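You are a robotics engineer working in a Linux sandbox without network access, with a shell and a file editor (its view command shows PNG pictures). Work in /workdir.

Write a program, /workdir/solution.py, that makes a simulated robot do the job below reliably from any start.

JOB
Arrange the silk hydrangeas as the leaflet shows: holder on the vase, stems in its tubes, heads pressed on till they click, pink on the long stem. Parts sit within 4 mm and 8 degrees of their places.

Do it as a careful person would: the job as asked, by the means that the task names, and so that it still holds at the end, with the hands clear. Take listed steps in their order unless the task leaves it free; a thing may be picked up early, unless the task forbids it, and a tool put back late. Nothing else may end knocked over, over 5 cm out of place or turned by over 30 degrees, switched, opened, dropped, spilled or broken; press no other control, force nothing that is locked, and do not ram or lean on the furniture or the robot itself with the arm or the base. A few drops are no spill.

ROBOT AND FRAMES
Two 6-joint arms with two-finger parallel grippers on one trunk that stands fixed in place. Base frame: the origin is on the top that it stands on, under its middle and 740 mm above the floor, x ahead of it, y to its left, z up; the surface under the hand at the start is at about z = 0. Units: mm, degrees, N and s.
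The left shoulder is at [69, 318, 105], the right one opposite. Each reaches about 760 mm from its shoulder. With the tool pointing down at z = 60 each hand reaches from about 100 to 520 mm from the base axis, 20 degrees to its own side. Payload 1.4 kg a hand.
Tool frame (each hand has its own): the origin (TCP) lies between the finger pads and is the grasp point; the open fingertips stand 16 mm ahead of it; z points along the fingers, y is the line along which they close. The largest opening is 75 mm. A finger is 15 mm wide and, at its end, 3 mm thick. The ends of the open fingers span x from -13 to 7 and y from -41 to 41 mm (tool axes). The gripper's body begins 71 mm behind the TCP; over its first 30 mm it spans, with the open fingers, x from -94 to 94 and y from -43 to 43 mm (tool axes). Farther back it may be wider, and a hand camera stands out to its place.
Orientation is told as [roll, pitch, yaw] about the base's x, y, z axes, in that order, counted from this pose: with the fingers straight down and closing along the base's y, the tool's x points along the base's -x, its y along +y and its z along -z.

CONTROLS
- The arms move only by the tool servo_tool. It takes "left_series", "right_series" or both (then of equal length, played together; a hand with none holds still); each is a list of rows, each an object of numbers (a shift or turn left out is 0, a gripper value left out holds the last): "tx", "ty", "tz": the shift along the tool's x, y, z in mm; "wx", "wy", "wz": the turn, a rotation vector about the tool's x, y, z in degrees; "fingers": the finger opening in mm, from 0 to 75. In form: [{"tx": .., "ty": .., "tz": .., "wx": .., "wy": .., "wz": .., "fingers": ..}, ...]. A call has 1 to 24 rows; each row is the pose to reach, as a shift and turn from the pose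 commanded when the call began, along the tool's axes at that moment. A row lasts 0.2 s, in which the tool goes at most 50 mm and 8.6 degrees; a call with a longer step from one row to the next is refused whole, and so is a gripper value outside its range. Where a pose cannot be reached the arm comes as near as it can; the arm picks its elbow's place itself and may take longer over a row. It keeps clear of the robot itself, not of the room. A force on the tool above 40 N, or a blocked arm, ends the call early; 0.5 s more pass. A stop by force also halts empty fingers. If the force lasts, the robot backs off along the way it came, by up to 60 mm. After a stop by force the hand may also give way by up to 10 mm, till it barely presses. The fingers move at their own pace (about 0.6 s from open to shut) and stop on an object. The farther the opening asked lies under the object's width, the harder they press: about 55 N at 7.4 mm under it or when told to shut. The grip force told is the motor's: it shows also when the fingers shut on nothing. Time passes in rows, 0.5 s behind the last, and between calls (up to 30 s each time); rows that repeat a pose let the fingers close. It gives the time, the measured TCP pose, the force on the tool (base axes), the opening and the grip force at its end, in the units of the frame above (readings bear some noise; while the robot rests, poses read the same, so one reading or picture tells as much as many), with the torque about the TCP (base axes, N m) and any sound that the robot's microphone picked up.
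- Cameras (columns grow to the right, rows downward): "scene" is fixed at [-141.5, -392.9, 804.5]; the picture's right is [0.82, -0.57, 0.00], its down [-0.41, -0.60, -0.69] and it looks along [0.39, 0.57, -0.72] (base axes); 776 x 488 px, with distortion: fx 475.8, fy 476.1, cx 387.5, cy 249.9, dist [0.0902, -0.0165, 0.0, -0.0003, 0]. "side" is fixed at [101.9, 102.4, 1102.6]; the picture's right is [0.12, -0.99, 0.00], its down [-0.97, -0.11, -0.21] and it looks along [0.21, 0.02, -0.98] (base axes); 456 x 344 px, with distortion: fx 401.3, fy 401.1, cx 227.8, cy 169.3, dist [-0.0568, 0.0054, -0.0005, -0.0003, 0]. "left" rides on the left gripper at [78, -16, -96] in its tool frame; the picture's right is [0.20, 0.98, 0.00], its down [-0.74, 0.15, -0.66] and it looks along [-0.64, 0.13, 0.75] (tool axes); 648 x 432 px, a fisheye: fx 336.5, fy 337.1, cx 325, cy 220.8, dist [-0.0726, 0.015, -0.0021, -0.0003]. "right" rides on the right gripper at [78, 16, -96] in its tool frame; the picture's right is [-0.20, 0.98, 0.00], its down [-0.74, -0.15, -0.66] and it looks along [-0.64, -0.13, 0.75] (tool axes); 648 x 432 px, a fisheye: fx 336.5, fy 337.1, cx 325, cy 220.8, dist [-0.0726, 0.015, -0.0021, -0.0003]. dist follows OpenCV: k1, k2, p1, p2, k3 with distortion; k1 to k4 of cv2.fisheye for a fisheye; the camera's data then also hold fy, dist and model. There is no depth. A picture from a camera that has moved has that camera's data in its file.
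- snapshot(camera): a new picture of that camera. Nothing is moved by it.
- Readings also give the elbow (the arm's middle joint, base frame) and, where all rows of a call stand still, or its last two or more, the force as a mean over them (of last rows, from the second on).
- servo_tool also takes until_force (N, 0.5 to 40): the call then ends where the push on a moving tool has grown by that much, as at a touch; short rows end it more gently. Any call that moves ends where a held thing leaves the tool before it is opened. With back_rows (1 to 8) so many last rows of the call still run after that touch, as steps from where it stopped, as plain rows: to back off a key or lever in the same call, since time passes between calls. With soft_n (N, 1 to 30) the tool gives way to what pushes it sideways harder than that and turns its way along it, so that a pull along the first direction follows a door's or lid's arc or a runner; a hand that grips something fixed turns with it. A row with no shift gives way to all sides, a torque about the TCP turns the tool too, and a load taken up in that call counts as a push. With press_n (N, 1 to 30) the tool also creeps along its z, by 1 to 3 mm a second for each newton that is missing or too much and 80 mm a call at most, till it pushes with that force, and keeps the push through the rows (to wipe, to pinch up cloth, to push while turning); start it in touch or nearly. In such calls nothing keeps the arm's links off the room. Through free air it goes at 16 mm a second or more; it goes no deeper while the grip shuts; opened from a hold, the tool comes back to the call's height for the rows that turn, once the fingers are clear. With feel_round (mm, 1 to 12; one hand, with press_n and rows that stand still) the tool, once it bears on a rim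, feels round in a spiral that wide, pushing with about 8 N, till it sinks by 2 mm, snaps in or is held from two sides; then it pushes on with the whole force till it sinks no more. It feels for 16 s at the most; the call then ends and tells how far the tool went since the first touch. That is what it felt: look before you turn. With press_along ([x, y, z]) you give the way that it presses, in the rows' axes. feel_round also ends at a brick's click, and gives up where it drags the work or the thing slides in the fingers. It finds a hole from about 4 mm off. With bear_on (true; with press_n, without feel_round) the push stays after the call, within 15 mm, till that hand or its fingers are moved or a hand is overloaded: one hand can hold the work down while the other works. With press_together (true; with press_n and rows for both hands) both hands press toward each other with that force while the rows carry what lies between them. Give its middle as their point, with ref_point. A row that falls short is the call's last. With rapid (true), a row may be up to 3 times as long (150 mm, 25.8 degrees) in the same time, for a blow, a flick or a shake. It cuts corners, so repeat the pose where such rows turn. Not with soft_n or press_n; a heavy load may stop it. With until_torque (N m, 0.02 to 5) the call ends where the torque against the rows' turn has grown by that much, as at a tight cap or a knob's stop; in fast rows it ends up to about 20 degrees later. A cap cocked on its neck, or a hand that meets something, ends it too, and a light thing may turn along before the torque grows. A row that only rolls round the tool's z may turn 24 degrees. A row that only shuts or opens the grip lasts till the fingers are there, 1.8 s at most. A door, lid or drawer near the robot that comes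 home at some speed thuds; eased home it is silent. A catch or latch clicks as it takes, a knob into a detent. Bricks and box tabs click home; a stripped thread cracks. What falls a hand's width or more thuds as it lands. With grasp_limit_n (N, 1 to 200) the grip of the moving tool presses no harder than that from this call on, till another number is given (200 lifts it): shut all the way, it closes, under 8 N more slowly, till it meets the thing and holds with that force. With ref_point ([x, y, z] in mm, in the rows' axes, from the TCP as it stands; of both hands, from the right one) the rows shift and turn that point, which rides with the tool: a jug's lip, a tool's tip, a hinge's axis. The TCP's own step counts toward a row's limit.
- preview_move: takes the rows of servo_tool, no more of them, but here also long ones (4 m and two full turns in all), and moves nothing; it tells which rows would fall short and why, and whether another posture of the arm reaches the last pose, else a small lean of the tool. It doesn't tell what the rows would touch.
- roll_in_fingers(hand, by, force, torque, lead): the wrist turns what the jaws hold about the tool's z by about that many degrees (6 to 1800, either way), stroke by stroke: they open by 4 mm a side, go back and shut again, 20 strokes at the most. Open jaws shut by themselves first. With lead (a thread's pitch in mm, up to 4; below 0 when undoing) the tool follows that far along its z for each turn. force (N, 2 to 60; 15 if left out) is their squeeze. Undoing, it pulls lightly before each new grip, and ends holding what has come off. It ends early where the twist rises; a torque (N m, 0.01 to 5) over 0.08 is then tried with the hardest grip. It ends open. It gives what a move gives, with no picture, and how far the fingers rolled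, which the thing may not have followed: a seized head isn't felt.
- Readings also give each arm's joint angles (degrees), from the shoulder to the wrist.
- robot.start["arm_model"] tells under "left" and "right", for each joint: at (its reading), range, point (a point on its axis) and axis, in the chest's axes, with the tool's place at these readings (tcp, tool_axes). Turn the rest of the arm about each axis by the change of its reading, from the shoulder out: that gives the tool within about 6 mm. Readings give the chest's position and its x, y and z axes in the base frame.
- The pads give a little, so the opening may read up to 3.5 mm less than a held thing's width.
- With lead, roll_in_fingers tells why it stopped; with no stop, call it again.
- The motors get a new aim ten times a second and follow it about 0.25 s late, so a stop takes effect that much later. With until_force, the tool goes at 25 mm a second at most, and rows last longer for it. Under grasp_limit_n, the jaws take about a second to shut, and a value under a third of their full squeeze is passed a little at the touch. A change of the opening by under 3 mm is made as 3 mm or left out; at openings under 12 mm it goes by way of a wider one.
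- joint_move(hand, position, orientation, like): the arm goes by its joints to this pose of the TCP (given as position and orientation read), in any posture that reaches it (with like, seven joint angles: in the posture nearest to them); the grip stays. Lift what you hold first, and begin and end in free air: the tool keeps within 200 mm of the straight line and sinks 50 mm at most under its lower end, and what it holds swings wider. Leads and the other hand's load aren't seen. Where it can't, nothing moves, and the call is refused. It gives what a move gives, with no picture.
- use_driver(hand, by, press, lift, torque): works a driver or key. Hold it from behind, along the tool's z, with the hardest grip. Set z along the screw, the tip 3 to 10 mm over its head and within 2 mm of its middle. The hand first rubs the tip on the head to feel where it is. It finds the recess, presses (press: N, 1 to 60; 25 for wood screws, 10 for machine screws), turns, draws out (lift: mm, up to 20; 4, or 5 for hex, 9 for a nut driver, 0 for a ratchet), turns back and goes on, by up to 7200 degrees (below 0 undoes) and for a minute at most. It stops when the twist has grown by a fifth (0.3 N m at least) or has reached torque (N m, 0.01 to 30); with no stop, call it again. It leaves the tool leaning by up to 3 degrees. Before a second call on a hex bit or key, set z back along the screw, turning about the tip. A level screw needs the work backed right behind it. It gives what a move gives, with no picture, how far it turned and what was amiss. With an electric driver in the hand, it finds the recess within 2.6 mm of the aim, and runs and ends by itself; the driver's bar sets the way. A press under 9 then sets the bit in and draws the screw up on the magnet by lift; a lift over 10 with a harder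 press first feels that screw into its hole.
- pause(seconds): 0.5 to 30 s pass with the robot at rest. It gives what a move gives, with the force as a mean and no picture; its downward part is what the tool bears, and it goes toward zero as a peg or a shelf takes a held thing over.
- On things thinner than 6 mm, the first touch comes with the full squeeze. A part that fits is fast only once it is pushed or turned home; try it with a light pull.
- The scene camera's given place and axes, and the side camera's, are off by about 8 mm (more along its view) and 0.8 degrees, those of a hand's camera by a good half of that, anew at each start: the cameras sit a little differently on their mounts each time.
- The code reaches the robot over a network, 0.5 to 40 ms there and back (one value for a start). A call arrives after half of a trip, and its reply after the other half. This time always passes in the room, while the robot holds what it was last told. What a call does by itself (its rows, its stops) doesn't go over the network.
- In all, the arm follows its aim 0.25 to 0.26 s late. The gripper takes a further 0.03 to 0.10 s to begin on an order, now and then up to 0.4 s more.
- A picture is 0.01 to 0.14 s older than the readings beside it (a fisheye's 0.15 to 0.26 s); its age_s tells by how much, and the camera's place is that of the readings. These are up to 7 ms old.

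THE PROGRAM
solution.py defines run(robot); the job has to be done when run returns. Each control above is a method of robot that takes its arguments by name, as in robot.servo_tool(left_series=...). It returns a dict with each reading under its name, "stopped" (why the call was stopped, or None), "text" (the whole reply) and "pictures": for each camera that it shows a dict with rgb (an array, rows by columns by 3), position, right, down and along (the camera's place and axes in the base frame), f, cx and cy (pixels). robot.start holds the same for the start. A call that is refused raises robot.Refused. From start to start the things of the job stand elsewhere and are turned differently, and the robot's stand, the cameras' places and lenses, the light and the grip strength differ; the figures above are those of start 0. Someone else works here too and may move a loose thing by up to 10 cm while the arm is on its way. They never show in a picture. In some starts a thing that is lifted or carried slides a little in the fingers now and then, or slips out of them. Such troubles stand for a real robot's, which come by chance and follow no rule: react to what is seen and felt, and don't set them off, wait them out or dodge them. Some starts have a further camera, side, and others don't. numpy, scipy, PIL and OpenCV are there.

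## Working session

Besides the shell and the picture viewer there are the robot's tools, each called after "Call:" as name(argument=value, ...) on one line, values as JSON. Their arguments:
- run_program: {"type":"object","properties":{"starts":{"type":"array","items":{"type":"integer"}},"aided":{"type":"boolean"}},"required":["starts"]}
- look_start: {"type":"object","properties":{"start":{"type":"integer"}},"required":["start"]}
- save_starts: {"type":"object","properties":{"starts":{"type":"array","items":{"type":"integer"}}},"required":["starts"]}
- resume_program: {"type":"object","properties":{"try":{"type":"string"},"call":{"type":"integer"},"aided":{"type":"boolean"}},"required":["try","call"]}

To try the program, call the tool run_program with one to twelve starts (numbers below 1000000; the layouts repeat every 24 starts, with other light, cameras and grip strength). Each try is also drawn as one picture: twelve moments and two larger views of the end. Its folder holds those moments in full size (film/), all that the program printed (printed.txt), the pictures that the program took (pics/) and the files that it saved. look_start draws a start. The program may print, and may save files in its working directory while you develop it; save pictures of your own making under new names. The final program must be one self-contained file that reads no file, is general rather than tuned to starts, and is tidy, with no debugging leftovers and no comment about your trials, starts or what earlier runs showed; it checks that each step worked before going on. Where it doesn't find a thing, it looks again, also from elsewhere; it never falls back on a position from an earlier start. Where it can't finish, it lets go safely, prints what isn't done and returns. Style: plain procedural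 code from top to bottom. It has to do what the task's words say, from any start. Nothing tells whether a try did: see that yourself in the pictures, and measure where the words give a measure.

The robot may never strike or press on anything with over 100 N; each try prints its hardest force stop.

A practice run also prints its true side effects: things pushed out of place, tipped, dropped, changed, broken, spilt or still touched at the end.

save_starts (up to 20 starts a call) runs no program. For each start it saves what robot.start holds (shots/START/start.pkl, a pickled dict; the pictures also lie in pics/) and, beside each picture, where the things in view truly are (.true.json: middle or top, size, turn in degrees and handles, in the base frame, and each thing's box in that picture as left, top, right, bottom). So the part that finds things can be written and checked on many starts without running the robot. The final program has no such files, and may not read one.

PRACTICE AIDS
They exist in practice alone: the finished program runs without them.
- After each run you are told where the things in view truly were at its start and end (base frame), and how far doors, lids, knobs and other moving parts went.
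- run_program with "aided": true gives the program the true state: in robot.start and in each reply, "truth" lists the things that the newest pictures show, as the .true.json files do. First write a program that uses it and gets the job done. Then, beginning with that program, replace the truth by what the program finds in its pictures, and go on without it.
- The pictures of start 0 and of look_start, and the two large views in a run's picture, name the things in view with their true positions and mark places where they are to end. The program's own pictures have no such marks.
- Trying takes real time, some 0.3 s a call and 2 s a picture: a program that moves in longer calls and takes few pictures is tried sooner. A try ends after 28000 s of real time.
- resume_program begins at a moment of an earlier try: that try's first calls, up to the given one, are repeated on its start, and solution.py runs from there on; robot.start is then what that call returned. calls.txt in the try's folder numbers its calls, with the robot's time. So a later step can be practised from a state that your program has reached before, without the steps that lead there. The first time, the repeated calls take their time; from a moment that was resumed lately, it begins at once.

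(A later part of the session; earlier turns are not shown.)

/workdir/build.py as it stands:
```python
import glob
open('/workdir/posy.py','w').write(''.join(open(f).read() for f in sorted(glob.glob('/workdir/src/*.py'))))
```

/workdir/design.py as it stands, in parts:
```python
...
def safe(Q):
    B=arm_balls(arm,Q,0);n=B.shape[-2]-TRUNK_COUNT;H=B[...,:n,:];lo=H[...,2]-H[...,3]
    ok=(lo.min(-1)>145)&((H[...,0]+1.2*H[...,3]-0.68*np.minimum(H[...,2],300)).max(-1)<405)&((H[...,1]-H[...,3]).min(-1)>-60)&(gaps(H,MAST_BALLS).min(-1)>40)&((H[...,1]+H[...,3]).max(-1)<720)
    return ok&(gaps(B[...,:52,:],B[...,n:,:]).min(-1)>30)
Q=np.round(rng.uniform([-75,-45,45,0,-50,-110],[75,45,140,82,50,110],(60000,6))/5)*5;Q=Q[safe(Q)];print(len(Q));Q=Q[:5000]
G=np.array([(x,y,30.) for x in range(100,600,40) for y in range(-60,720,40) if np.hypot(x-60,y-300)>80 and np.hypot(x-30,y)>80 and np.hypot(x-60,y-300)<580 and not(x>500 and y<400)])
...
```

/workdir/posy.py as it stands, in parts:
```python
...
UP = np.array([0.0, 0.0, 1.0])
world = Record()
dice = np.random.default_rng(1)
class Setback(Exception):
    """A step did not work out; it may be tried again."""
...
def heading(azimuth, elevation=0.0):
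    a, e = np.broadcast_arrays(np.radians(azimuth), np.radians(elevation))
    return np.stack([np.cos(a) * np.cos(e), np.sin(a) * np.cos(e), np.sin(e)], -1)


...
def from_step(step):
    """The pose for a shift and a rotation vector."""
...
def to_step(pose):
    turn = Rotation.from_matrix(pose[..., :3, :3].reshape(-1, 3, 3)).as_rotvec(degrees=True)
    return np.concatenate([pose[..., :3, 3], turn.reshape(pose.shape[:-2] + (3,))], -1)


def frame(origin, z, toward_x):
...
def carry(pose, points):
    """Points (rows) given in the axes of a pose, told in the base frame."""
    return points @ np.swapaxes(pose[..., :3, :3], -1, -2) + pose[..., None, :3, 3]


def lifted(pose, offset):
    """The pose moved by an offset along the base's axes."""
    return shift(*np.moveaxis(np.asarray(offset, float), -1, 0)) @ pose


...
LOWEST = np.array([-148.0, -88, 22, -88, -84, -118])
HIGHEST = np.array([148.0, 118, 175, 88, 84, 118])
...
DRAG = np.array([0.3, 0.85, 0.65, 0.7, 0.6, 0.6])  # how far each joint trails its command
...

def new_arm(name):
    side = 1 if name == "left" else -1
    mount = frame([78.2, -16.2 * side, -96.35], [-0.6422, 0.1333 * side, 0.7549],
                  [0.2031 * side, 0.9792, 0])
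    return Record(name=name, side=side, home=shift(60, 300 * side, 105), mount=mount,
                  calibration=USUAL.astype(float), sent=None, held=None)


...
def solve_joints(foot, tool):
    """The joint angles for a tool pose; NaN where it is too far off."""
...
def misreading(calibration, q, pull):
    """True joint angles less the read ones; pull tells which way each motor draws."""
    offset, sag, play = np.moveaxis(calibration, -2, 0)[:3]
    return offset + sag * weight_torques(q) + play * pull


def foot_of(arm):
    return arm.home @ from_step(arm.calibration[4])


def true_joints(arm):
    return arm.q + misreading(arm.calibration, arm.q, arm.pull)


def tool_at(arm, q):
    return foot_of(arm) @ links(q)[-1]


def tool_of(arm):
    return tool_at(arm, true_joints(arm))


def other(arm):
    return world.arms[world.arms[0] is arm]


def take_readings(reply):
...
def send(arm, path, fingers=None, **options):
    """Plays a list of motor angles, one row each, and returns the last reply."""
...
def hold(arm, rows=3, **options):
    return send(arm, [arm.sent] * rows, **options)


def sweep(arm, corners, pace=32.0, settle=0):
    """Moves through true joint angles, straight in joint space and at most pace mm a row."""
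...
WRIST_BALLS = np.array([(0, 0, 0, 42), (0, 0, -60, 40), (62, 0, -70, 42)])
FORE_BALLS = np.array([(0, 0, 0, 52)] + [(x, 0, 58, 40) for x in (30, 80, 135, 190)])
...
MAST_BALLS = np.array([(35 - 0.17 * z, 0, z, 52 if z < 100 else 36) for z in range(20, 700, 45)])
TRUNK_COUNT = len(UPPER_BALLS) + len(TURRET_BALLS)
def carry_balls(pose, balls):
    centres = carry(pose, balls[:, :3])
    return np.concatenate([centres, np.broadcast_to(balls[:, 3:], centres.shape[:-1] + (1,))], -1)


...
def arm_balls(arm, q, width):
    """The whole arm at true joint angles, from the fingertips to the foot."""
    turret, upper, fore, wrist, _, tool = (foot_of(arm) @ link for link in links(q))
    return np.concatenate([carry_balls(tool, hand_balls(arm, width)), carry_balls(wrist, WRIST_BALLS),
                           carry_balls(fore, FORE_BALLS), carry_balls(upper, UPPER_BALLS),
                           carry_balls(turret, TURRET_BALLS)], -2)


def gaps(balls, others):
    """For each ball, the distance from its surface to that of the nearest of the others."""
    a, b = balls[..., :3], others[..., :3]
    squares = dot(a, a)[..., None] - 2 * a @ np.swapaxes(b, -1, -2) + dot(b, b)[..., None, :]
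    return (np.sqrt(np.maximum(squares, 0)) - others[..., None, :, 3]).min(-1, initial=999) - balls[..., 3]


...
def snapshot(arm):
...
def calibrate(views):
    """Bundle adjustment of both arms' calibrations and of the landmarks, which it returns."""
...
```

```bash
cd /workdir && sed -i 's/rng.uniform(\[-75,-45,45,0,-50,-110\],\[75,45,140,82,50,110\]/rng.uniform([-65,-35,55,0,-45,-105],[70,35,135,80,45,105]/; s/&((H\[...,1\]+H\[...,3\]).max(-1)<720)/\&((H[...,1]+H[...,3]).max(-1)<720)\&(B[...,0,2]<280)/; s/^N=15/N=16/' design.py && python design.py; cat > src/50_path.py <<'EOF'
# ---------------------------------------------------------------- free ways

def surroundings(arm, skip=(), partner=True):
    """Balls for all that the arm has to keep off, but for the table and the leaflet."""
    balls = [MAST_BALLS, world.sockets]
    balls += [balls_of(part) for part in world.parts
              if part is not arm.held and not any(part is s for s in skip)]
    if partner:
        balls.append(arm_balls(other(arm), true_joints(other(arm)), other(arm).width))
    return np.vstack(balls)


def leaflet_gaps(balls):
    """The leaflet counts as a wedge behind its sloping face."""
    across, _, off = np.moveaxis(carry(inv(world.leaflet.pose), balls[..., :3]), -1, 0)
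    outside = np.stack([off, abs(across) - world.leaflet.half_width, balls[..., 2] - world.leaflet.top], -1)
    return norm(np.maximum(outside, 0), axis=-1) + np.minimum(outside.max(-1), 0) - balls[..., 3]


def clearance(arm, q, width, around, floor, load=None):
    """The least free distance at each posture. Fingertips may come 10 mm nearer to the floor."""
    balls = arm_balls(arm, q, width)
    moving, trunk = balls[..., :-TRUNK_COUNT, :], balls[..., -TRUNK_COUNT:, :]
    hand = moving[..., :-len(WRIST_BALLS) - len(FORE_BALLS), :]
    if load is not None:
        held = carry_balls(tool_at(arm, q), load)
        moving, hand = np.concatenate([moving, held], -2), np.concatenate([hand, held], -2)
    height = moving[..., 2] - moving[..., 3] - floor
    height[..., :10] += 10
    free = np.minimum.reduce([height, leaflet_gaps(moving), gaps(moving, around)]).min(-1)
    return np.minimum.reduce([free, gaps(hand, trunk).min(-1) - 8, gaps(trunk, around).min(-1) + 30])


def load_of(arm):
    return None if arm.held is None else carry_balls(arm.held.grip, arm.held.kind.balls)


def find_way(arm, goal, margin=22.0):
    """Corners of a way in joint space; near its ends it may keep as little room as they have."""
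    start, around, load = true_joints(arm), surroundings(arm), load_of(arm)
    weights = np.array([7, 7, 6, 4, 3.5, 2.5])
    ends = clearance(arm, np.array([start, goal]), arm.width, around, world.floor, load) - 2
    best, found = None, 0
    for attempt in range(900):
        shares = np.sort(dice.uniform(0, 1, min(attempt, 1 + attempt % 2)))[:, None]
        reach = min(0.15 + attempt / 150, 1) * np.array([20, 25, 25, 35, 25, 30])
        vias = start + shares * (goal - start) + reach * (dice.normal(size=(len(shares), 6)) - [0, .6, 0, .3, 0, 0])
        corners = np.vstack([start, np.clip(vias, LOWEST + 4, HIGHEST - 4), goal])
        along = np.r_[0, np.cumsum(norm(np.diff(corners, axis=0) * weights, axis=1) + 1e-6)]
        if best is not None and along[-1] > best[0]:
            found += 0.1
        else:
            for spacing in (90, 12):
                marks = np.linspace(0, along[-1], int(along[-1] / spacing) + 3)
                way = np.stack([np.interp(marks, along, column) for column in corners.T], 1)
                needed = np.minimum(ends[0] + 0.08 * marks, ends[1] + 0.08 * (along[-1] - marks))
                if np.any(clearance(arm, way, arm.width, around, world.floor, load) < np.minimum(needed, margin)):
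                    break
            else:
                best, found = (along[-1], corners[1:]), found + (1 if attempt else 9)
        if found >= 3:
            break
    if best is None:
        raise Setback(f"the {arm.name} arm has no free way")
    return best[1]


def travel(arm, goal, settle=4):
    sweep(arm, find_way(arm, goal), 32.0 if arm.held is None else 24.0, settle)


def straight(arm, tools, pace=12.0, settle=0):
    """Moves the tool in straight lines through the given poses."""
    path, start = [], tool_of(arm)
    for end in tools:
        step = to_step(inv(start) @ end)
        count = int(max(norm(step[:3]), 3 * norm(step[3:])) / pace) + 1
        q = solve_joints(foot_of(arm), start @ from_step(np.linspace(0, 1, count + 1)[1:, None] * step))
        if np.isnan(q).any():
            raise Setback(f"the {arm.name} arm does not reach that far")
        path, start = path + list(np.clip(q - misreading(arm.calibration, q, 0), LOWEST - 2, HIGHEST + 2)), end
    send(arm, path + path[-1:] * settle)


EOF
```

```text
9807
2.633321486049564 1.0082070377176946 2 [3. 5. 7.] [0.58 0.33 0.58 0.56 0.64 0.36 0.56 0.67 0.58 0.56 0.   0.42 0.53 0.64 0.73 0.49]
1198.0
[(0, -5, 100, 60, 0, 0), (35, 30, 55, 50, 15, 70), (65, 0, 110, 65, 45, -105), (45, -30, 115, 80, 10, 35), (70, -5, 90, 80, 0, 80), (55, 20, 65, 80, 5, 85), (50, -5, 120, 15, 35, 85), (-20, -5, 120, 20, 40, 100), (-35, -30, 95, 80, 5, 70), (-60, -20, 125, 75, -40, 75), (-40, 25, 55, 80, 5, -50), (-60, -15, 135, 0, -30, 55), (-20, 15, 55, 80, -20, -30), (-45, 0, 115, 20, -45, -85), (-60, -25, 100, 70, -10, -85), (-50, -20, 130, 30, 20, -95), (30, 25, 65, 65, -25, -100)]
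[[367.97 300.   170.03]
 [515.32 615.03 230.64]
 [318.98 506.02 181.65]
 [172.23 406.54 171.52]
 [118.69 587.94 215.03]
 [270.38 651.31 198.02]
 [376.97 585.21 164.6 ]
 [421.85  89.87 162.13]
 [248.89 200.33 283.64]
 [266.02 222.07 173.55]
 [348.4   -4.75 213.77]
 [336.26  50.23 167.61]
 [433.16 202.71 275.19]
 [419.69  62.78 159.73]
 [181.2   61.49 262.42]
 [191.71  -9.53 163.22]
 [465.56 569.96 187.23]]
```

```bash
cd /workdir && df -h . | tail -1 && cat > src/60_survey.py <<'EOF'
# ---------------------------------------------------------------- the first look round

REST = np.array([0.0, -5, 100, 60, 0, 0])
ROUND = np.array([  # postures of the left arm that cover its side of the table and work every joint
    (30, 25, 65, 65, -25, -100), (65, 0, 110, 65, 45, -105), (45, -30, 115, 80, 10, 35), (70, -5, 90, 80, 0, 80),
    (55, 20, 65, 80, 5, 85), (35, 30, 55, 50, 15, 70), (50, -5, 120, 15, 35, 85), (-20, -5, 120, 20, 40, 100),
    (-35, -30, 95, 80, 5, 70), (-60, -20, 125, 75, -40, 75), (-60, -15, 135, 0, -30, 55), (-40, 25, 55, 80, 5, -50),
    (-20, 15, 55, 80, -20, -30), (-45, 0, 115, 20, -45, -85), (-60, -25, 100, 70, -10, -85),
    (-50, -20, 130, 30, 20, -95), REST])


def mirrored(arm, q):
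    return q * [arm.side, 1, 1, 1, arm.side, arm.side]


def set_up(robot):
    """Until the table has been seen, the hands stay high and well short of where a leaflet may stand."""
    world.robot, world.arms = robot, [new_arm("left"), new_arm("right")]
    world.views, world.parts, world.sockets, world.floor = [], [], np.zeros((0, 4)), 115.0
    world.leaflet = Record(pose=frame([435, 0, 0], heading(180, 34), [0, -1, 0]), half_width=999, top=300)
    take_readings(robot.start)


def look_round():
    for arm in world.arms:
        straight(arm, [lifted(tool_of(arm), 45 * UP)])
        hold(arm, 1, fingers=0)
        travel(arm, REST)
    for arm in world.arms:
        for posture in ROUND:
            travel(arm, mirrored(arm, posture))
            snapshot(arm)
    return calibrate(world.views)


EOF
cat > dev.py <<'EOF'
"logging wrapper and replay for development"
import pickle,time,glob,traceback,numpy as np,cv2,copy
np.set_printoptions(precision=2,suppress=True,linewidth=170)
def strip(r):
    r=dict(r);r['pictures']={k:{a:b for a,b in v.items() if a!='rgb'} for k,v in r.get('pictures',{}).items()};return r
class Logger:
    def __init__(s,robot): s.r=robot;s.start=robot.start;s.Refused=robot.Refused;s.log=[('start',{},strip(robot.start),None)];s.t0=time.time();s.spent=0
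    def __getattr__(s,name):
        def f(**k):
            import posy
            t=time.time();r=getattr(s.r,name)(**k);s.spent+=time.time()-t
            s.log.append((name,k,strip(r),[a.sent for a in posy.world.arms]))
            if len(s.log)%100==0:s.save()
            return r
        return f
    def save(s): pickle.dump(s.log,open('log.pkl','wb'))
def logged(robot,f):
    L=Logger(robot)
    try: f(L)
    except Exception: traceback.print_exc(file=__import__('sys').stdout)
    finally: L.save();print('calls',len(L.log),'pics',sum(n=='snapshot' for n,*_ in L.log),'real %.0f robot %.0f'%(time.time()-L.t0,L.spent))
def load(run):
    run=glob.glob(f'/workdir/runs/{run:03d}_*')[0] if isinstance(run,int) else run
    L=pickle.load(open(run+'/log.pkl','rb'));files=sorted((f for f in glob.glob(run+'/pics/*.png') if not f.split('/')[-1].startswith('000')),key=lambda f:int(f.split('/')[-1].split('_')[0]))
    snaps=[e for e in L if e[0]=='snapshot'];files=files[-len(snaps):] if len(files)>len(snaps) and 0 else files
    for e,f in zip(snaps,files): e[2]['pictures'][e[1]['camera']]['rgb']=cv2.imread(f)[...,::-1].copy()
    return L
class End(BaseException): pass
class Replay:
    Refused=type('Refused',(Exception,),{})
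    def __init__(s,run,stop=None): s.L=load(run);s.start=s.L[0][2];s.i=0;s.stop=stop or len(s.L)-1
    def __getattr__(s,name):
        def f(**k):
            s.i+=1
            if s.i>s.stop: raise End('end of log')
            n,kk,r,_=s.L[s.i]
            if n!=name or set(k)!=set(kk): raise End(f'diverged at {s.i}')
            return r
        return f
def views_of(run,upto=None):
    "rebuild the views of a log without running the program"
    import posy as P
    L=load(run);R=type('R',(),{})();R.start=L[0][2];P.set_up(R)
    for i,(n,k,r,sent) in enumerate(L[:upto]):
        if n=='snapshot':
            R.snapshot=lambda camera:r
            for a,s_ in zip(P.world.arms,sent): a.sent=s_;a.pull=np.tanh((a.sent-a.q)/.2)
            v=P.snapshot(P.world.arms[k['camera']=='right']);v.sent=sent;v.call=i
        elif 'left_position' in r: P.take_readings(r)
    return P.world.views
EOF
cat > solution.py <<'EOF'
import sys; sys.path.insert(0,'/workdir')
import dev
from posy import *
def main(robot):
    set_up(robot);s=look_round();x,miss,owner,*_=world.debug
    print(len(s),np.median(norm(miss,axis=1)),x[60:].std());print(x[:60].reshape(10,6));print(np.bincount(owner,norm(miss,axis=1)<1))
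def run(robot): dev.logged(robot,main)
EOF
python build.py && python -c "import solution"
```

```text
/dev/vda        252G  1.8G   80G   3% /
```

Call:
run_program(starts=[0,1,2,3,4,5])

```text
start 0: the program ran to its end; ended at 9 s after 4 calls; force stops 0; side effects: none; picture: runs/007_start0/film.png
truly, at the start (base frame, mm): posy vase middle [410.0, 173.0, 40.0], turned -176.0 degrees; stem holder middle [199.0, -215.0, 31.0], turned -128.0 degrees; long flower stem middle [356.0, 425.0, 38.0], turned -86.0 degrees; short flower stem middle [238.0, 459.0, 25.0], turned -97.0 degrees; short flower stem middle [234.0, 376.0, 20.0], turned -145.0 degrees; hydrangea head middle [281.0, -180.0, 56.0], turned -74.0 degrees; hydrangea head middle [361.0, -27.0, 56.0], turned -74.0 degrees; hydrangea head middle [396.0, -147.0, 56.0], turned -74.0 degrees; parts board middle [335.0, 507.0, 17.0], turned -74.0 degrees; parts board middle [320.0, -101.0, 15.0], turned -74.0 degrees
truly, at the end (base frame, mm): posy vase middle [410.0, 173.0, 40.0], turned -176.0 degrees; stem holder middle [199.0, -215.0, 31.0], turned -128.0 degrees; long flower stem middle [356.0, 425.0, 38.0], turned -86.0 degrees; short flower stem middle [238.0, 459.0, 25.0], turned -97.0 degrees; short flower stem middle [234.0, 376.0, 20.0], turned -145.0 degrees; hydrangea head middle [281.0, -180.0, 56.0], turned -74.0 degrees; hydrangea head middle [361.0, -27.0, 56.0], turned -74.0 degrees; hydrangea head middle [396.0, -147.0, 56.0], turned -74.0 degrees; parts board middle [320.0, -101.0, 15.0], turned -74.0 degrees; parts board middle [335.0, 507.0, 17.0], turned -74.0 degrees; leaflet middle [628.0, 200.0, 133.0], turned -89.0 degrees
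Traceback (most recent call last):
  File "/workdir/dev.py", line 19, in logged
    try: f(L)
         ~^^^
  File "solution.py", line 5, in main
    set_up(robot);s=look_round();x,miss,owner,*_=world.debug
                    ~~~~~~~~~~^^
  File "/workdir/posy.py", line 571, in look_round
    straight(arm, [lifted(tool_of(arm), 45 * UP)])
    ~~~~~~~~^^^^^^^^^^^^^^^^^^^^^^^^^^^^^^^^^^^^^^
  File "/workdir/posy.py", line 543, in straight
    send(arm, path + path[-1:] * settle)
    ~~~~^^^^^^^^^^^^^^^^^^^^^^^^^^^^^^^^
  File "/workdir/posy.py", line 214, in send
    raise Setback(f"the {arm.name} arm was stopped: {reply['stopped'] or 'out of reach'}")
posy.Setback: the right arm was stopped: out of reach
calls 5 pics 0 real 7 robot 7

start 1: the program ran to its end; ended at 6 s after 4 calls; force stops 0; side effects: none; picture: runs/007_start1/film.png
truly, at the start (base frame, mm): posy vase middle [403.0, -61.0, 40.0], turned 131.0 degrees; stem holder middle [253.0, -298.0, 35.0], turned -168.0 degrees; long flower stem middle [552.0, 337.0, 31.0], turned 45.0 degrees; short flower stem middle [280.0, 257.0, 27.0], turned -171.0 degrees; short flower stem middle [169.0, 211.0, 19.0], turned 110.0 degrees; hydrangea head middle [282.0, -396.0, 56.0], turned -100.0 degrees; hydrangea head middle [423.0, -294.0, 56.0], turned -100.0 degrees; hydrangea head middle [401.0, -417.0, 56.0], turned -100.0 degrees; parts board middle [345.0, 265.0, 17.0], turned -90.0 degrees; parts board middle [353.0, -343.0, 15.0], turned -100.0 degrees; leaflet middle [626.0, -28.0, 133.0], turned -92.0 degrees
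truly, at the end (base frame, mm): posy vase middle [403.0, -61.0, 40.0], turned 131.0 degrees; stem holder middle [253.0, -298.0, 35.0], turned -168.0 degrees; long flower stem middle [552.0, 337.0, 31.0], turned 45.0 degrees; short flower stem middle [280.0, 257.0, 27.0], turned -171.0 degrees; short flower stem middle [169.0, 211.0, 19.0], turned 110.0 degrees; hydrangea head middle [282.0, -396.0, 56.0], turned -100.0 degrees; hydrangea head middle [423.0, -294.0, 56.0], turned -100.0 degrees; hydrangea head middle [401.0, -417.0, 56.0], turned -100.0 degrees; parts board middle [353.0, -343.0, 15.0], turned -100.0 degrees; parts board middle [345.0, 265.0, 17.0], turned -90.0 degrees; leaflet middle [626.0, -28.0, 133.0], turned -92.0 degrees
Traceback (most recent call last):
  File "/workdir/dev.py", line 19, in logged
    try: f(L)
         ~^^^
  File "solution.py", line 5, in main
    set_up(robot);s=look_round();x,miss,owner,*_=world.debug
                    ~~~~~~~~~~^^
  File "/workdir/posy.py", line 571, in look_round
    straight(arm, [lifted(tool_of(arm), 45 * UP)])
    ~~~~~~~~^^^^^^^^^^^^^^^^^^^^^^^^^^^^^^^^^^^^^^
  File "/workdir/posy.py", line 543, in straight
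    send(arm, path + path[-1:] * settle)
    ~~~~^^^^^^^^^^^^^^^^^^^^^^^^^^^^^^^^
  File "/workdir/posy.py", line 214, in send
    raise Setback(f"the {arm.name} arm was stopped: {reply['stopped'] or 'out of reach'}")
posy.Setback: the right arm was stopped: out of reach
calls 5 pics 0 real 4 robot 4

start 2: the program ran to its end; ended at 1 s after 1 calls; force stops 0; side effects: none; picture: runs/007_start2/film.png
truly, at the start (base frame, mm): posy vase middle [331.0, 190.0, 40.0], turned -24.0 degrees; stem holder middle [254.0, -95.0, 35.0], turned -123.0 degrees; long flower stem middle [404.0, 512.0, 38.0], turned 132.0 degrees; short flower stem middle [272.0, 557.0, 21.0], turned -97.0 degrees; short flower stem middle [205.0, 359.0, 20.0], turned 151.0 degrees; hydrangea head middle [304.0, -191.0, 56.0], turned -83.0 degrees; hydrangea head middle [407.0, -52.0, 56.0], turned -83.0 degrees; hydrangea head middle [423.0, -176.0, 56.0], turned -83.0 degrees; parts board middle [354.0, 416.0, 17.0], turned -89.0 degrees; parts board middle [355.0, -119.0, 15.0], turned -83.0 degrees; leaflet middle [623.0, 199.0, 133.0], turned -88.0 degrees
truly, at the end (base frame, mm): posy vase middle [331.0, 190.0, 40.0], turned -24.0 degrees; stem holder middle [254.0, -95.0, 35.0], turned -123.0 degrees; long flower stem middle [404.0, 512.0, 38.0], turned 132.0 degrees; short flower stem middle [272.0, 557.0, 21.0], turned -97.0 degrees; short flower stem middle [205.0, 359.0, 20.0], turned 151.0 degrees; hydrangea head middle [304.0, -191.0, 56.0], turned -83.0 degrees; hydrangea head middle [407.0, -52.0, 56.0], turned -83.0 degrees; hydrangea head middle [423.0, -176.0, 56.0], turned -83.0 degrees; parts board middle [354.0, 416.0, 17.0], turned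 -89.0 degrees; parts board middle [355.0, -119.0, 15.0], turned -83.0 degrees; leaflet middle [623.0, 199.0, 133.0], turned -88.0 degrees
Traceback (most recent call last):
  File "/workdir/dev.py", line 19, in logged
    try: f(L)
         ~^^^
  File "solution.py", line 5, in main
    set_up(robot);s=look_round();x,miss,owner,*_=world.debug
                    ~~~~~~~~~~^^
  File "/workdir/posy.py", line 571, in look_round
    straight(arm, [lifted(tool_of(arm), 45 * UP)])
    ~~~~~~~~^^^^^^^^^^^^^^^^^^^^^^^^^^^^^^^^^^^^^^
  File "/workdir/posy.py", line 543, in straight
    send(arm, path + path[-1:] * settle)
    ~~~~^^^^^^^^^^^^^^^^^^^^^^^^^^^^^^^^
  File "/workdir/posy.py", line 214, in send
    raise Setback(f"the {arm.name} arm was stopped: {reply['stopped'] or 'out of reach'}")
posy.Setback: the left arm was stopped: out of reach
calls 2 pics 0 real 1 robot 1

start 3: the program ran to its end; ended at 1 s after 1 calls; force stops 0; side effects: none; picture: runs/007_start3/film.png
truly, at the start (base frame, mm): posy vase middle [303.0, 194.0, 40.0], turned 111.0 degrees; stem holder middle [205.0, -175.0, 31.0], turned -127.0 degrees; long flower stem middle [278.0, 510.0, 38.0], turned -152.0 degrees; short flower stem middle [177.0, 307.0, 19.0], turned -110.0 degrees; short flower stem middle [213.0, 552.0, 20.0], turned 79.0 degrees; hydrangea head middle [296.0, -242.0, 56.0], turned -86.0 degrees; hydrangea head middle [406.0, -109.0, 56.0], turned -86.0 degrees; hydrangea head middle [416.0, -233.0, 56.0], turned -86.0 degrees; parts board middle [351.0, -173.0, 15.0], turned -86.0 degrees; parts board middle [319.0, 425.0, 17.0], turned -86.0 degrees; leaflet middle [582.0, 192.0, 133.0], turned -88.0 degrees
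truly, at the end (base frame, mm): posy vase middle [303.0, 194.0, 40.0], turned 111.0 degrees; stem holder middle [205.0, -175.0, 31.0], turned -127.0 degrees; long flower stem middle [278.0, 510.0, 38.0], turned -152.0 degrees; short flower stem middle [177.0, 307.0, 19.0], turned -110.0 degrees; short flower stem middle [213.0, 552.0, 20.0], turned 79.0 degrees; hydrangea head middle [296.0, -242.0, 56.0], turned -86.0 degrees; hydrangea head middle [406.0, -109.0, 56.0], turned -86.0 degrees; hydrangea head middle [416.0, -233.0, 56.0], turned -86.0 degrees; parts board middle [351.0, -173.0, 15.0], turned -86.0 degrees; parts board middle [319.0, 425.0, 17.0], turned -86.0 degrees; leaflet middle [582.0, 192.0, 133.0], turned -88.0 degrees
Traceback (most recent call last):
  File "/workdir/dev.py", line 19, in logged
    try: f(L)
         ~^^^
  File "solution.py", line 5, in main
    set_up(robot);s=look_round();x,miss,owner,*_=world.debug
                    ~~~~~~~~~~^^
  File "/workdir/posy.py", line 571, in look_round
    straight(arm, [lifted(tool_of(arm), 45 * UP)])
    ~~~~~~~~^^^^^^^^^^^^^^^^^^^^^^^^^^^^^^^^^^^^^^
  File "/workdir/posy.py", line 543, in straight
    send(arm, path + path[-1:] * settle)
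    ~~~~^^^^^^^^^^^^^^^^^^^^^^^^^^^^^^^^
  File "/workdir/posy.py", line 214, in send
    raise Setback(f"the {arm.name} arm was stopped: {reply['stopped'] or 'out of reach'}")
posy.Setback: the left arm was stopped: out of reach
calls 2 pics 0 real 1 robot 1

start 4: the program ran to its end; ended at 1 s after 1 calls; force stops 0; side effects: none; picture: runs/007_start4/film.png
truly, at the start (base frame, mm): posy vase middle [346.0, -70.0, 40.0], turned 59.0 degrees; stem holder middle [197.0, -418.0, 31.0], turned -152.0 degrees; long flower stem middle [405.0, 257.0, 38.0], turned -104.0 degrees; short flower stem middle [158.0, 343.0, 19.0], turned -141.0 degrees; short flower stem middle [272.0, 172.0, 27.0], turned 131.0 degrees; hydrangea head middle [283.0, -378.0, 56.0], turned -87.0 degrees; hydrangea head middle [396.0, -247.0, 56.0], turned -87.0 degrees; hydrangea head middle [403.0, -372.0, 56.0], turned -87.0 degrees; parts board middle [339.0, -310.0, 15.0], turned -87.0 degrees; parts board middle [326.0, 234.0, 17.0], turned -62.0 degrees; leaflet middle [623.0, -37.0, 133.0], turned -92.0 degrees
truly, at the end (base frame, mm): posy vase middle [346.0, -70.0, 40.0], turned 59.0 degrees; stem holder middle [197.0, -418.0, 31.0], turned -152.0 degrees; long flower stem middle [405.0, 257.0, 38.0], turned -104.0 degrees; short flower stem middle [158.0, 343.0, 19.0], turned -141.0 degrees; short flower stem middle [272.0, 172.0, 27.0], turned 131.0 degrees; hydrangea head middle [283.0, -378.0, 56.0], turned -87.0 degrees; hydrangea head middle [396.0, -247.0, 56.0], turned -87.0 degrees; hydrangea head middle [403.0, -372.0, 56.0], turned -87.0 degrees; parts board middle [339.0, -310.0, 15.0], turned -87.0 degrees; parts board middle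 [326.0, 234.0, 17.0], turned -62.0 degrees; leaflet middle [623.0, -37.0, 133.0], turned -92.0 degrees
Traceback (most recent call last):
  File "/workdir/dev.py", line 19, in logged
    try: f(L)
         ~^^^
  File "solution.py", line 5, in main
    set_up(robot);s=look_round();x,miss,owner,*_=world.debug
                    ~~~~~~~~~~^^
  File "/workdir/posy.py", line 571, in look_round
    straight(arm, [lifted(tool_of(arm), 45 * UP)])
    ~~~~~~~~^^^^^^^^^^^^^^^^^^^^^^^^^^^^^^^^^^^^^^
  File "/workdir/posy.py", line 543, in straight
    send(arm, path + path[-1:] * settle)
    ~~~~^^^^^^^^^^^^^^^^^^^^^^^^^^^^^^^^
  File "/workdir/posy.py", line 214, in send
    raise Setback(f"the {arm.name} arm was stopped: {reply['stopped'] or 'out of reach'}")
posy.Setback: the left arm was stopped: out of reach
calls 2 pics 0 real 1 robot 1

start 5: the program ran to its end; ended at 6 s after 4 calls; force stops 0; side effects: none; picture: runs/007_start5/film.png
truly, at the start (base frame, mm): posy vase middle [372.0, -55.0, 40.0], turned -162.0 degrees; stem holder middle [205.0, -181.0, 32.0], turned -44.0 degrees; long flower stem middle [545.0, 321.0, 31.0], turned 8.0 degrees; short flower stem middle [160.0, 348.0, 19.0], turned 153.0 degrees; short flower stem middle [221.0, 183.0, 20.0], turned -142.0 degrees; hydrangea head middle [272.0, -329.0, 56.0], turned -94.0 degrees; hydrangea head middle [402.0, -214.0, 56.0], turned -94.0 degrees; hydrangea head middle [392.0, -339.0, 56.0], turned -94.0 degrees; parts board middle [364.0, 250.0, 17.0], turned -94.0 degrees; parts board middle [337.0, -269.0, 15.0], turned -94.0 degrees; leaflet middle [621.0, 2.0, 133.0], turned -88.0 degrees
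truly, at the end (base frame, mm): posy vase middle [372.0, -55.0, 40.0], turned -162.0 degrees; stem holder middle [205.0, -181.0, 32.0], turned -44.0 degrees; long flower stem middle [545.0, 321.0, 31.0], turned 8.0 degrees; short flower stem middle [160.0, 348.0, 19.0], turned 153.0 degrees; short flower stem middle [221.0, 183.0, 20.0], turned -142.0 degrees; hydrangea head middle [272.0, -329.0, 56.0], turned -94.0 degrees; hydrangea head middle [402.0, -214.0, 56.0], turned -94.0 degrees; hydrangea head middle [392.0, -339.0, 56.0], turned -94.0 degrees; parts board middle [337.0, -269.0, 15.0], turned -94.0 degrees; parts board middle [364.0, 250.0, 17.0], turned -94.0 degrees; leaflet middle [621.0, 2.0, 133.0], turned -88.0 degrees
Traceback (most recent call last):
  File "/workdir/dev.py", line 19, in logged
    try: f(L)
         ~^^^
  File "solution.py", line 5, in main
    set_up(robot);s=look_round();x,miss,owner,*_=world.debug
                    ~~~~~~~~~~^^
  File "/workdir/posy.py", line 571, in look_round
    straight(arm, [lifted(tool_of(arm), 45 * UP)])
    ~~~~~~~~^^^^^^^^^^^^^^^^^^^^^^^^^^^^^^^^^^^^^^
  File "/workdir/posy.py", line 543, in straight
    send(arm, path + path[-1:] * settle)
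    ~~~~^^^^^^^^^^^^^^^^^^^^^^^^^^^^^^^^
  File "/workdir/posy.py", line 214, in send
    raise Setback(f"the {arm.name} arm was stopped: {reply['stopped'] or 'out of reach'}")
posy.Setback: the right arm was stopped: out of reach
calls 5 pics 0 real 6 robot 6
```

```bash
ls /workdir/runs
```

```text
003_start9
004_start9
005_start9
006_start9
007_start0
007_start1
007_start2
007_start3
007_start4
007_start5
```

```bash
cd /workdir && python - <<'EOF'
s=open('src/60_survey.py').read()
s=s.replace("        straight(arm, [lifted(tool_of(arm), 45 * UP)])\n","        sweep(arm, [np.r_[arm.q[0], REST[1:]]])\n")
open('src/60_survey.py','w').write(s)
EOF
python build.py && python - <<'EOF'
import sys;sys.path.insert(0,'/workdir')
import dev,tools
from posy import *
import posy
class Fake:
    def __init__(s,st): s.start=tools.start(st)
def send(arm,path,fingers=None,**k):
    arm.sent=arm.q=np.array(path[-1]);arm.width=arm.width if fingers is None else fingers;print(len(path),end=' ')
posy.send=send;posy.snapshot=lambda a:None;posy.calibrate=lambda v:None
set_up(Fake(0));print(tool_at(world.arms[1],np.linspace(world.arms[1].q,REST,6))[:,:3,3]);look_round()
EOF
```

```text
[[ 397.65 -295.08  122.  ]
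 [ 393.19 -296.1   133.47]
 [ 387.85 -297.1   144.08]
 [ 381.78 -298.09  153.76]
 [ 375.1  -299.05  162.42]
 [ 367.97 -300.    170.03]]
13 1 19 6 1 6 28 19 34 14 13 16 14 27 18 17 18 29 15 15 18 12 22 28 19 34 14 13 16 14 27 18 17 18 29 15 15 18 12 22 
```

Call:
run_program(starts=[0,1,4])

```text
start 0: the program ran to its end; ended at 168 s after 82 calls; force stops 0; side effects: none; picture: runs/008_start0/film.png
truly, at the start (base frame, mm): posy vase middle [410.0, 173.0, 40.0], turned -176.0 degrees; stem holder middle [199.0, -215.0, 31.0], turned -128.0 degrees; long flower stem middle [356.0, 425.0, 38.0], turned -86.0 degrees; short flower stem middle [238.0, 459.0, 25.0], turned -97.0 degrees; short flower stem middle [234.0, 376.0, 20.0], turned -145.0 degrees; hydrangea head middle [281.0, -180.0, 56.0], turned -74.0 degrees; hydrangea head middle [361.0, -27.0, 56.0], turned -74.0 degrees; hydrangea head middle [396.0, -147.0, 56.0], turned -74.0 degrees; parts board middle [335.0, 507.0, 17.0], turned -74.0 degrees; parts board middle [320.0, -101.0, 15.0], turned -74.0 degrees
truly, at the end (base frame, mm): posy vase middle [410.0, 173.0, 40.0], turned -176.0 degrees; stem holder middle [199.0, -215.0, 31.0], turned -128.0 degrees; long flower stem middle [356.0, 425.0, 38.0], turned -86.0 degrees; short flower stem middle [238.0, 459.0, 25.0], turned -97.0 degrees; short flower stem middle [234.0, 376.0, 20.0], turned -145.0 degrees; hydrangea head middle [281.0, -180.0, 56.0], turned -74.0 degrees; hydrangea head middle [361.0, -27.0, 56.0], turned -74.0 degrees; hydrangea head middle [396.0, -147.0, 56.0], turned -74.0 degrees; parts board middle [320.0, -101.0, 15.0], turned -74.0 degrees; parts board middle [335.0, 507.0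, 17.0], turned -74.0 degrees; leaflet middle [628.0, 200.0, 133.0], turned -89.0 degrees
truly, parts that move: hall door lever turns from 0 (shut) to 40 (open) degrees: -0 at the start, -0 to -0 on the way, -0 at the end
1043 0.23159815907221354 0.03322552977381495
[[ 0.37  0.23  0.5   2.46  0.46 -0.96]
 [-0.    0.04  0.05  0.26  0.95  0.05]
 [-0.17 -0.04 -0.01 -0.01 -0.1  -0.06]
 [ 3.37 -5.12  6.54 -0.07 -0.03 -0.14]
 [ 0.3   1.01  0.2   0.14 -0.07  0.  ]
 [ 0.43  0.47 -0.01  1.94  0.16  0.37]
 [-0.    0.02  0.04  0.22  0.68 -0.03]
 [-0.18 -0.05 -0.02 -0.03 -0.09 -0.09]
 [-4.    2.33 -5.29  0.01 -0.02  0.07]
 [-0.3  -1.   -0.2  -0.17  0.07  0.  ]]
[  0.  65. 164.  61.  65.  51.  92.  16. 193. 178. 148.  93. 328. 315. 153.  68. 251. 163. 298. 255. 270. 134.   2.  33.  91. 194. 161. 292. 337.  53.  65. 271. 306.
 123.]
calls 83 pics 34 real 200 robot 178

start 1: the program ran to its end; ended at 164 s after 82 calls; force stops 0; side effects: none; picture: runs/008_start1/film.png
truly, at the start (base frame, mm): posy vase middle [403.0, -61.0, 40.0], turned 131.0 degrees; stem holder middle [253.0, -298.0, 35.0], turned -168.0 degrees; long flower stem middle [552.0, 337.0, 31.0], turned 45.0 degrees; short flower stem middle [280.0, 257.0, 27.0], turned -171.0 degrees; short flower stem middle [169.0, 211.0, 19.0], turned 110.0 degrees; hydrangea head middle [282.0, -396.0, 56.0], turned -100.0 degrees; hydrangea head middle [423.0, -294.0, 56.0], turned -100.0 degrees; hydrangea head middle [401.0, -417.0, 56.0], turned -100.0 degrees; parts board middle [345.0, 265.0, 17.0], turned -90.0 degrees; parts board middle [353.0, -343.0, 15.0], turned -100.0 degrees; leaflet middle [626.0, -28.0, 133.0], turned -92.0 degrees
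truly, at the end (base frame, mm): posy vase middle [403.0, -61.0, 40.0], turned 131.0 degrees; stem holder middle [253.0, -298.0, 35.0], turned -168.0 degrees; long flower stem middle [552.0, 337.0, 31.0], turned 45.0 degrees; short flower stem middle [280.0, 257.0, 27.0], turned -171.0 degrees; short flower stem middle [169.0, 211.0, 19.0], turned 110.0 degrees; hydrangea head middle [282.0, -396.0, 56.0], turned -100.0 degrees; hydrangea head middle [423.0, -294.0, 56.0], turned -100.0 degrees; hydrangea head middle [401.0, -417.0, 56.0], turned -100.0 degrees; parts board middle [345.0, 265.0, 17.0], turned -90.0 degrees; parts board middle [353.0, -343.0, 15.0], turned -100.0 degrees; leaflet middle [626.0, -28.0, 133.0], turned -92.0 degrees
1081 0.289699751971624 0.0318687592680694
[[ 1.1   0.2  -0.45  4.23  0.62  0.56]
 [ 0.    0.04  0.05  0.28  0.94  0.03]
 [-0.17 -0.03 -0.   -0.01 -0.08 -0.07]
 [ 0.69 -3.04  1.91 -0.02  0.06  0.07]
 [ 0.94 -0.24 -0.74  0.11  0.31  0.  ]
 [ 1.36  0.3   0.11  0.67  0.94 -1.46]
 [-0.    0.05  0.04  0.19  0.8   0.04]
 [-0.16 -0.01 -0.   -0.01 -0.09 -0.1 ]
 [-1.91 -4.07  3.79 -0.03  0.24  0.17]
 [-0.94  0.24  0.73  0.01 -0.31  0.  ]]
[ 47. 144. 125. 135.  97.  11.  46.  88. 262. 155. 340. 250. 264. 216. 337. 265. 193.  37. 106. 140. 113.  74.  11.  41.  62. 250. 250. 265. 227. 341. 356. 238. 182.
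 300.]
calls 83 pics 34 real 196 robot 170

start 4: the program ran to its end; ended at 164 s after 82 calls; force stops 0; side effects: none; picture: runs/008_start4/film.png
truly, at the start (base frame, mm): posy vase middle [346.0, -70.0, 40.0], turned 59.0 degrees; stem holder middle [197.0, -418.0, 31.0], turned -152.0 degrees; long flower stem middle [405.0, 257.0, 38.0], turned -104.0 degrees; short flower stem middle [158.0, 343.0, 19.0], turned -141.0 degrees; short flower stem middle [272.0, 172.0, 27.0], turned 131.0 degrees; hydrangea head middle [283.0, -378.0, 56.0], turned -87.0 degrees; hydrangea head middle [396.0, -247.0, 56.0], turned -87.0 degrees; hydrangea head middle [403.0, -372.0, 56.0], turned -87.0 degrees; parts board middle [339.0, -310.0, 15.0], turned -87.0 degrees; parts board middle [326.0, 234.0, 17.0], turned -62.0 degrees; leaflet middle [623.0, -37.0, 133.0], turned -92.0 degrees
truly, at the end (base frame, mm): posy vase middle [346.0, -70.0, 40.0], turned 59.0 degrees; stem holder middle [197.0, -418.0, 31.0], turned -152.0 degrees; long flower stem middle [405.0, 257.0, 38.0], turned -104.0 degrees; short flower stem middle [158.0, 343.0, 19.0], turned -141.0 degrees; short flower stem middle [272.0, 172.0, 27.0], turned 131.0 degrees; hydrangea head middle [283.0, -378.0, 56.0], turned -87.0 degrees; hydrangea head middle [396.0, -247.0, 56.0], turned -87.0 degrees; hydrangea head middle [403.0, -372.0, 56.0], turned -87.0 degrees; parts board middle [339.0, -310.0, 15.0], turned -87.0 degrees; parts board middle [326.0, 234.0, 17.0], turned -62.0 degrees; leaflet middle [623.0, -37.0, 133.0], turned -92.0 degrees
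892 0.29136171520732995 0.04402795442643938
[[ 0.17  0.51  0.65 -1.62 -0.24 -4.85]
 [-0.    0.05  0.02  0.31  0.94  0.15]
 [-0.17 -0.02  0.   -0.03 -0.09 -0.07]
 [ 2.88  2.53  4.05 -0.64 -0.04 -0.35]
 [ 0.54 -1.14 -0.72 -0.09 -0.31  0.  ]
 [ 1.25  0.24  0.08 -1.97  3.57 -1.7 ]
 [ 0.    0.05  0.04  0.05  0.64  0.14]
 [-0.14 -0.03 -0.02 -0.03 -0.08 -0.1 ]
 [ 2.41 -1.52  5.64  0.11  0.31  0.14]
 [-0.54  1.15  0.72  0.21  0.31  0.  ]]
[ 16.  68.  43.  54.  42.   0.  34.  38. 245. 160. 272. 217. 135. 156. 263. 214. 136.  39.  86. 130. 110.  64.   6.  35.  57. 216. 255. 207. 205. 287. 346. 207. 147.
 316.]
calls 83 pics 34 real 200 robot 178
```

```bash
cd /workdir && python - <<'EOF'
s=open('src/20_arm.py').read()
a=s.index('USUAL = ');b=s.index('def new_arm')
s=s[:a]+'''USUAL = np.array([[0] * 6, [0, .04, .04, .25, .85, .05], [-.17, -.03, 0, -.02, -.09, -.08], [0] * 6, [0] * 6])
SPREAD = np.array([[1.5, 1, 1, 2.5, 2.5, 2.5], [.01, .02, .02, .2, .3, .2], [.03] * 6,
                   [5, 5, 5, .35, .35, .35], [1, 1, 1, .15, .15, .01]])


'''+s[b:]
open('src/20_arm.py','w').write(s)
EOF
python build.py; cat > solution.py <<'EOF'
import sys; sys.path.insert(0,'/workdir')
import dev
from posy import *
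def main(robot):
    set_up(robot);s=look_round()
    arm=world.arms[0];travel(arm,np.array([-25,5,95,45,10,20.]));snapshot(arm);q=arm.sent
    for d in [1]*4+[-1]*9+[1]*9:
        q=q+d*DRAG*[.55,.4,.4,.4,.4,.4];send(arm,[q]*3);snapshot(arm)
def run(robot): dev.logged(robot,main)
EOF
```

```text
(no output)
```

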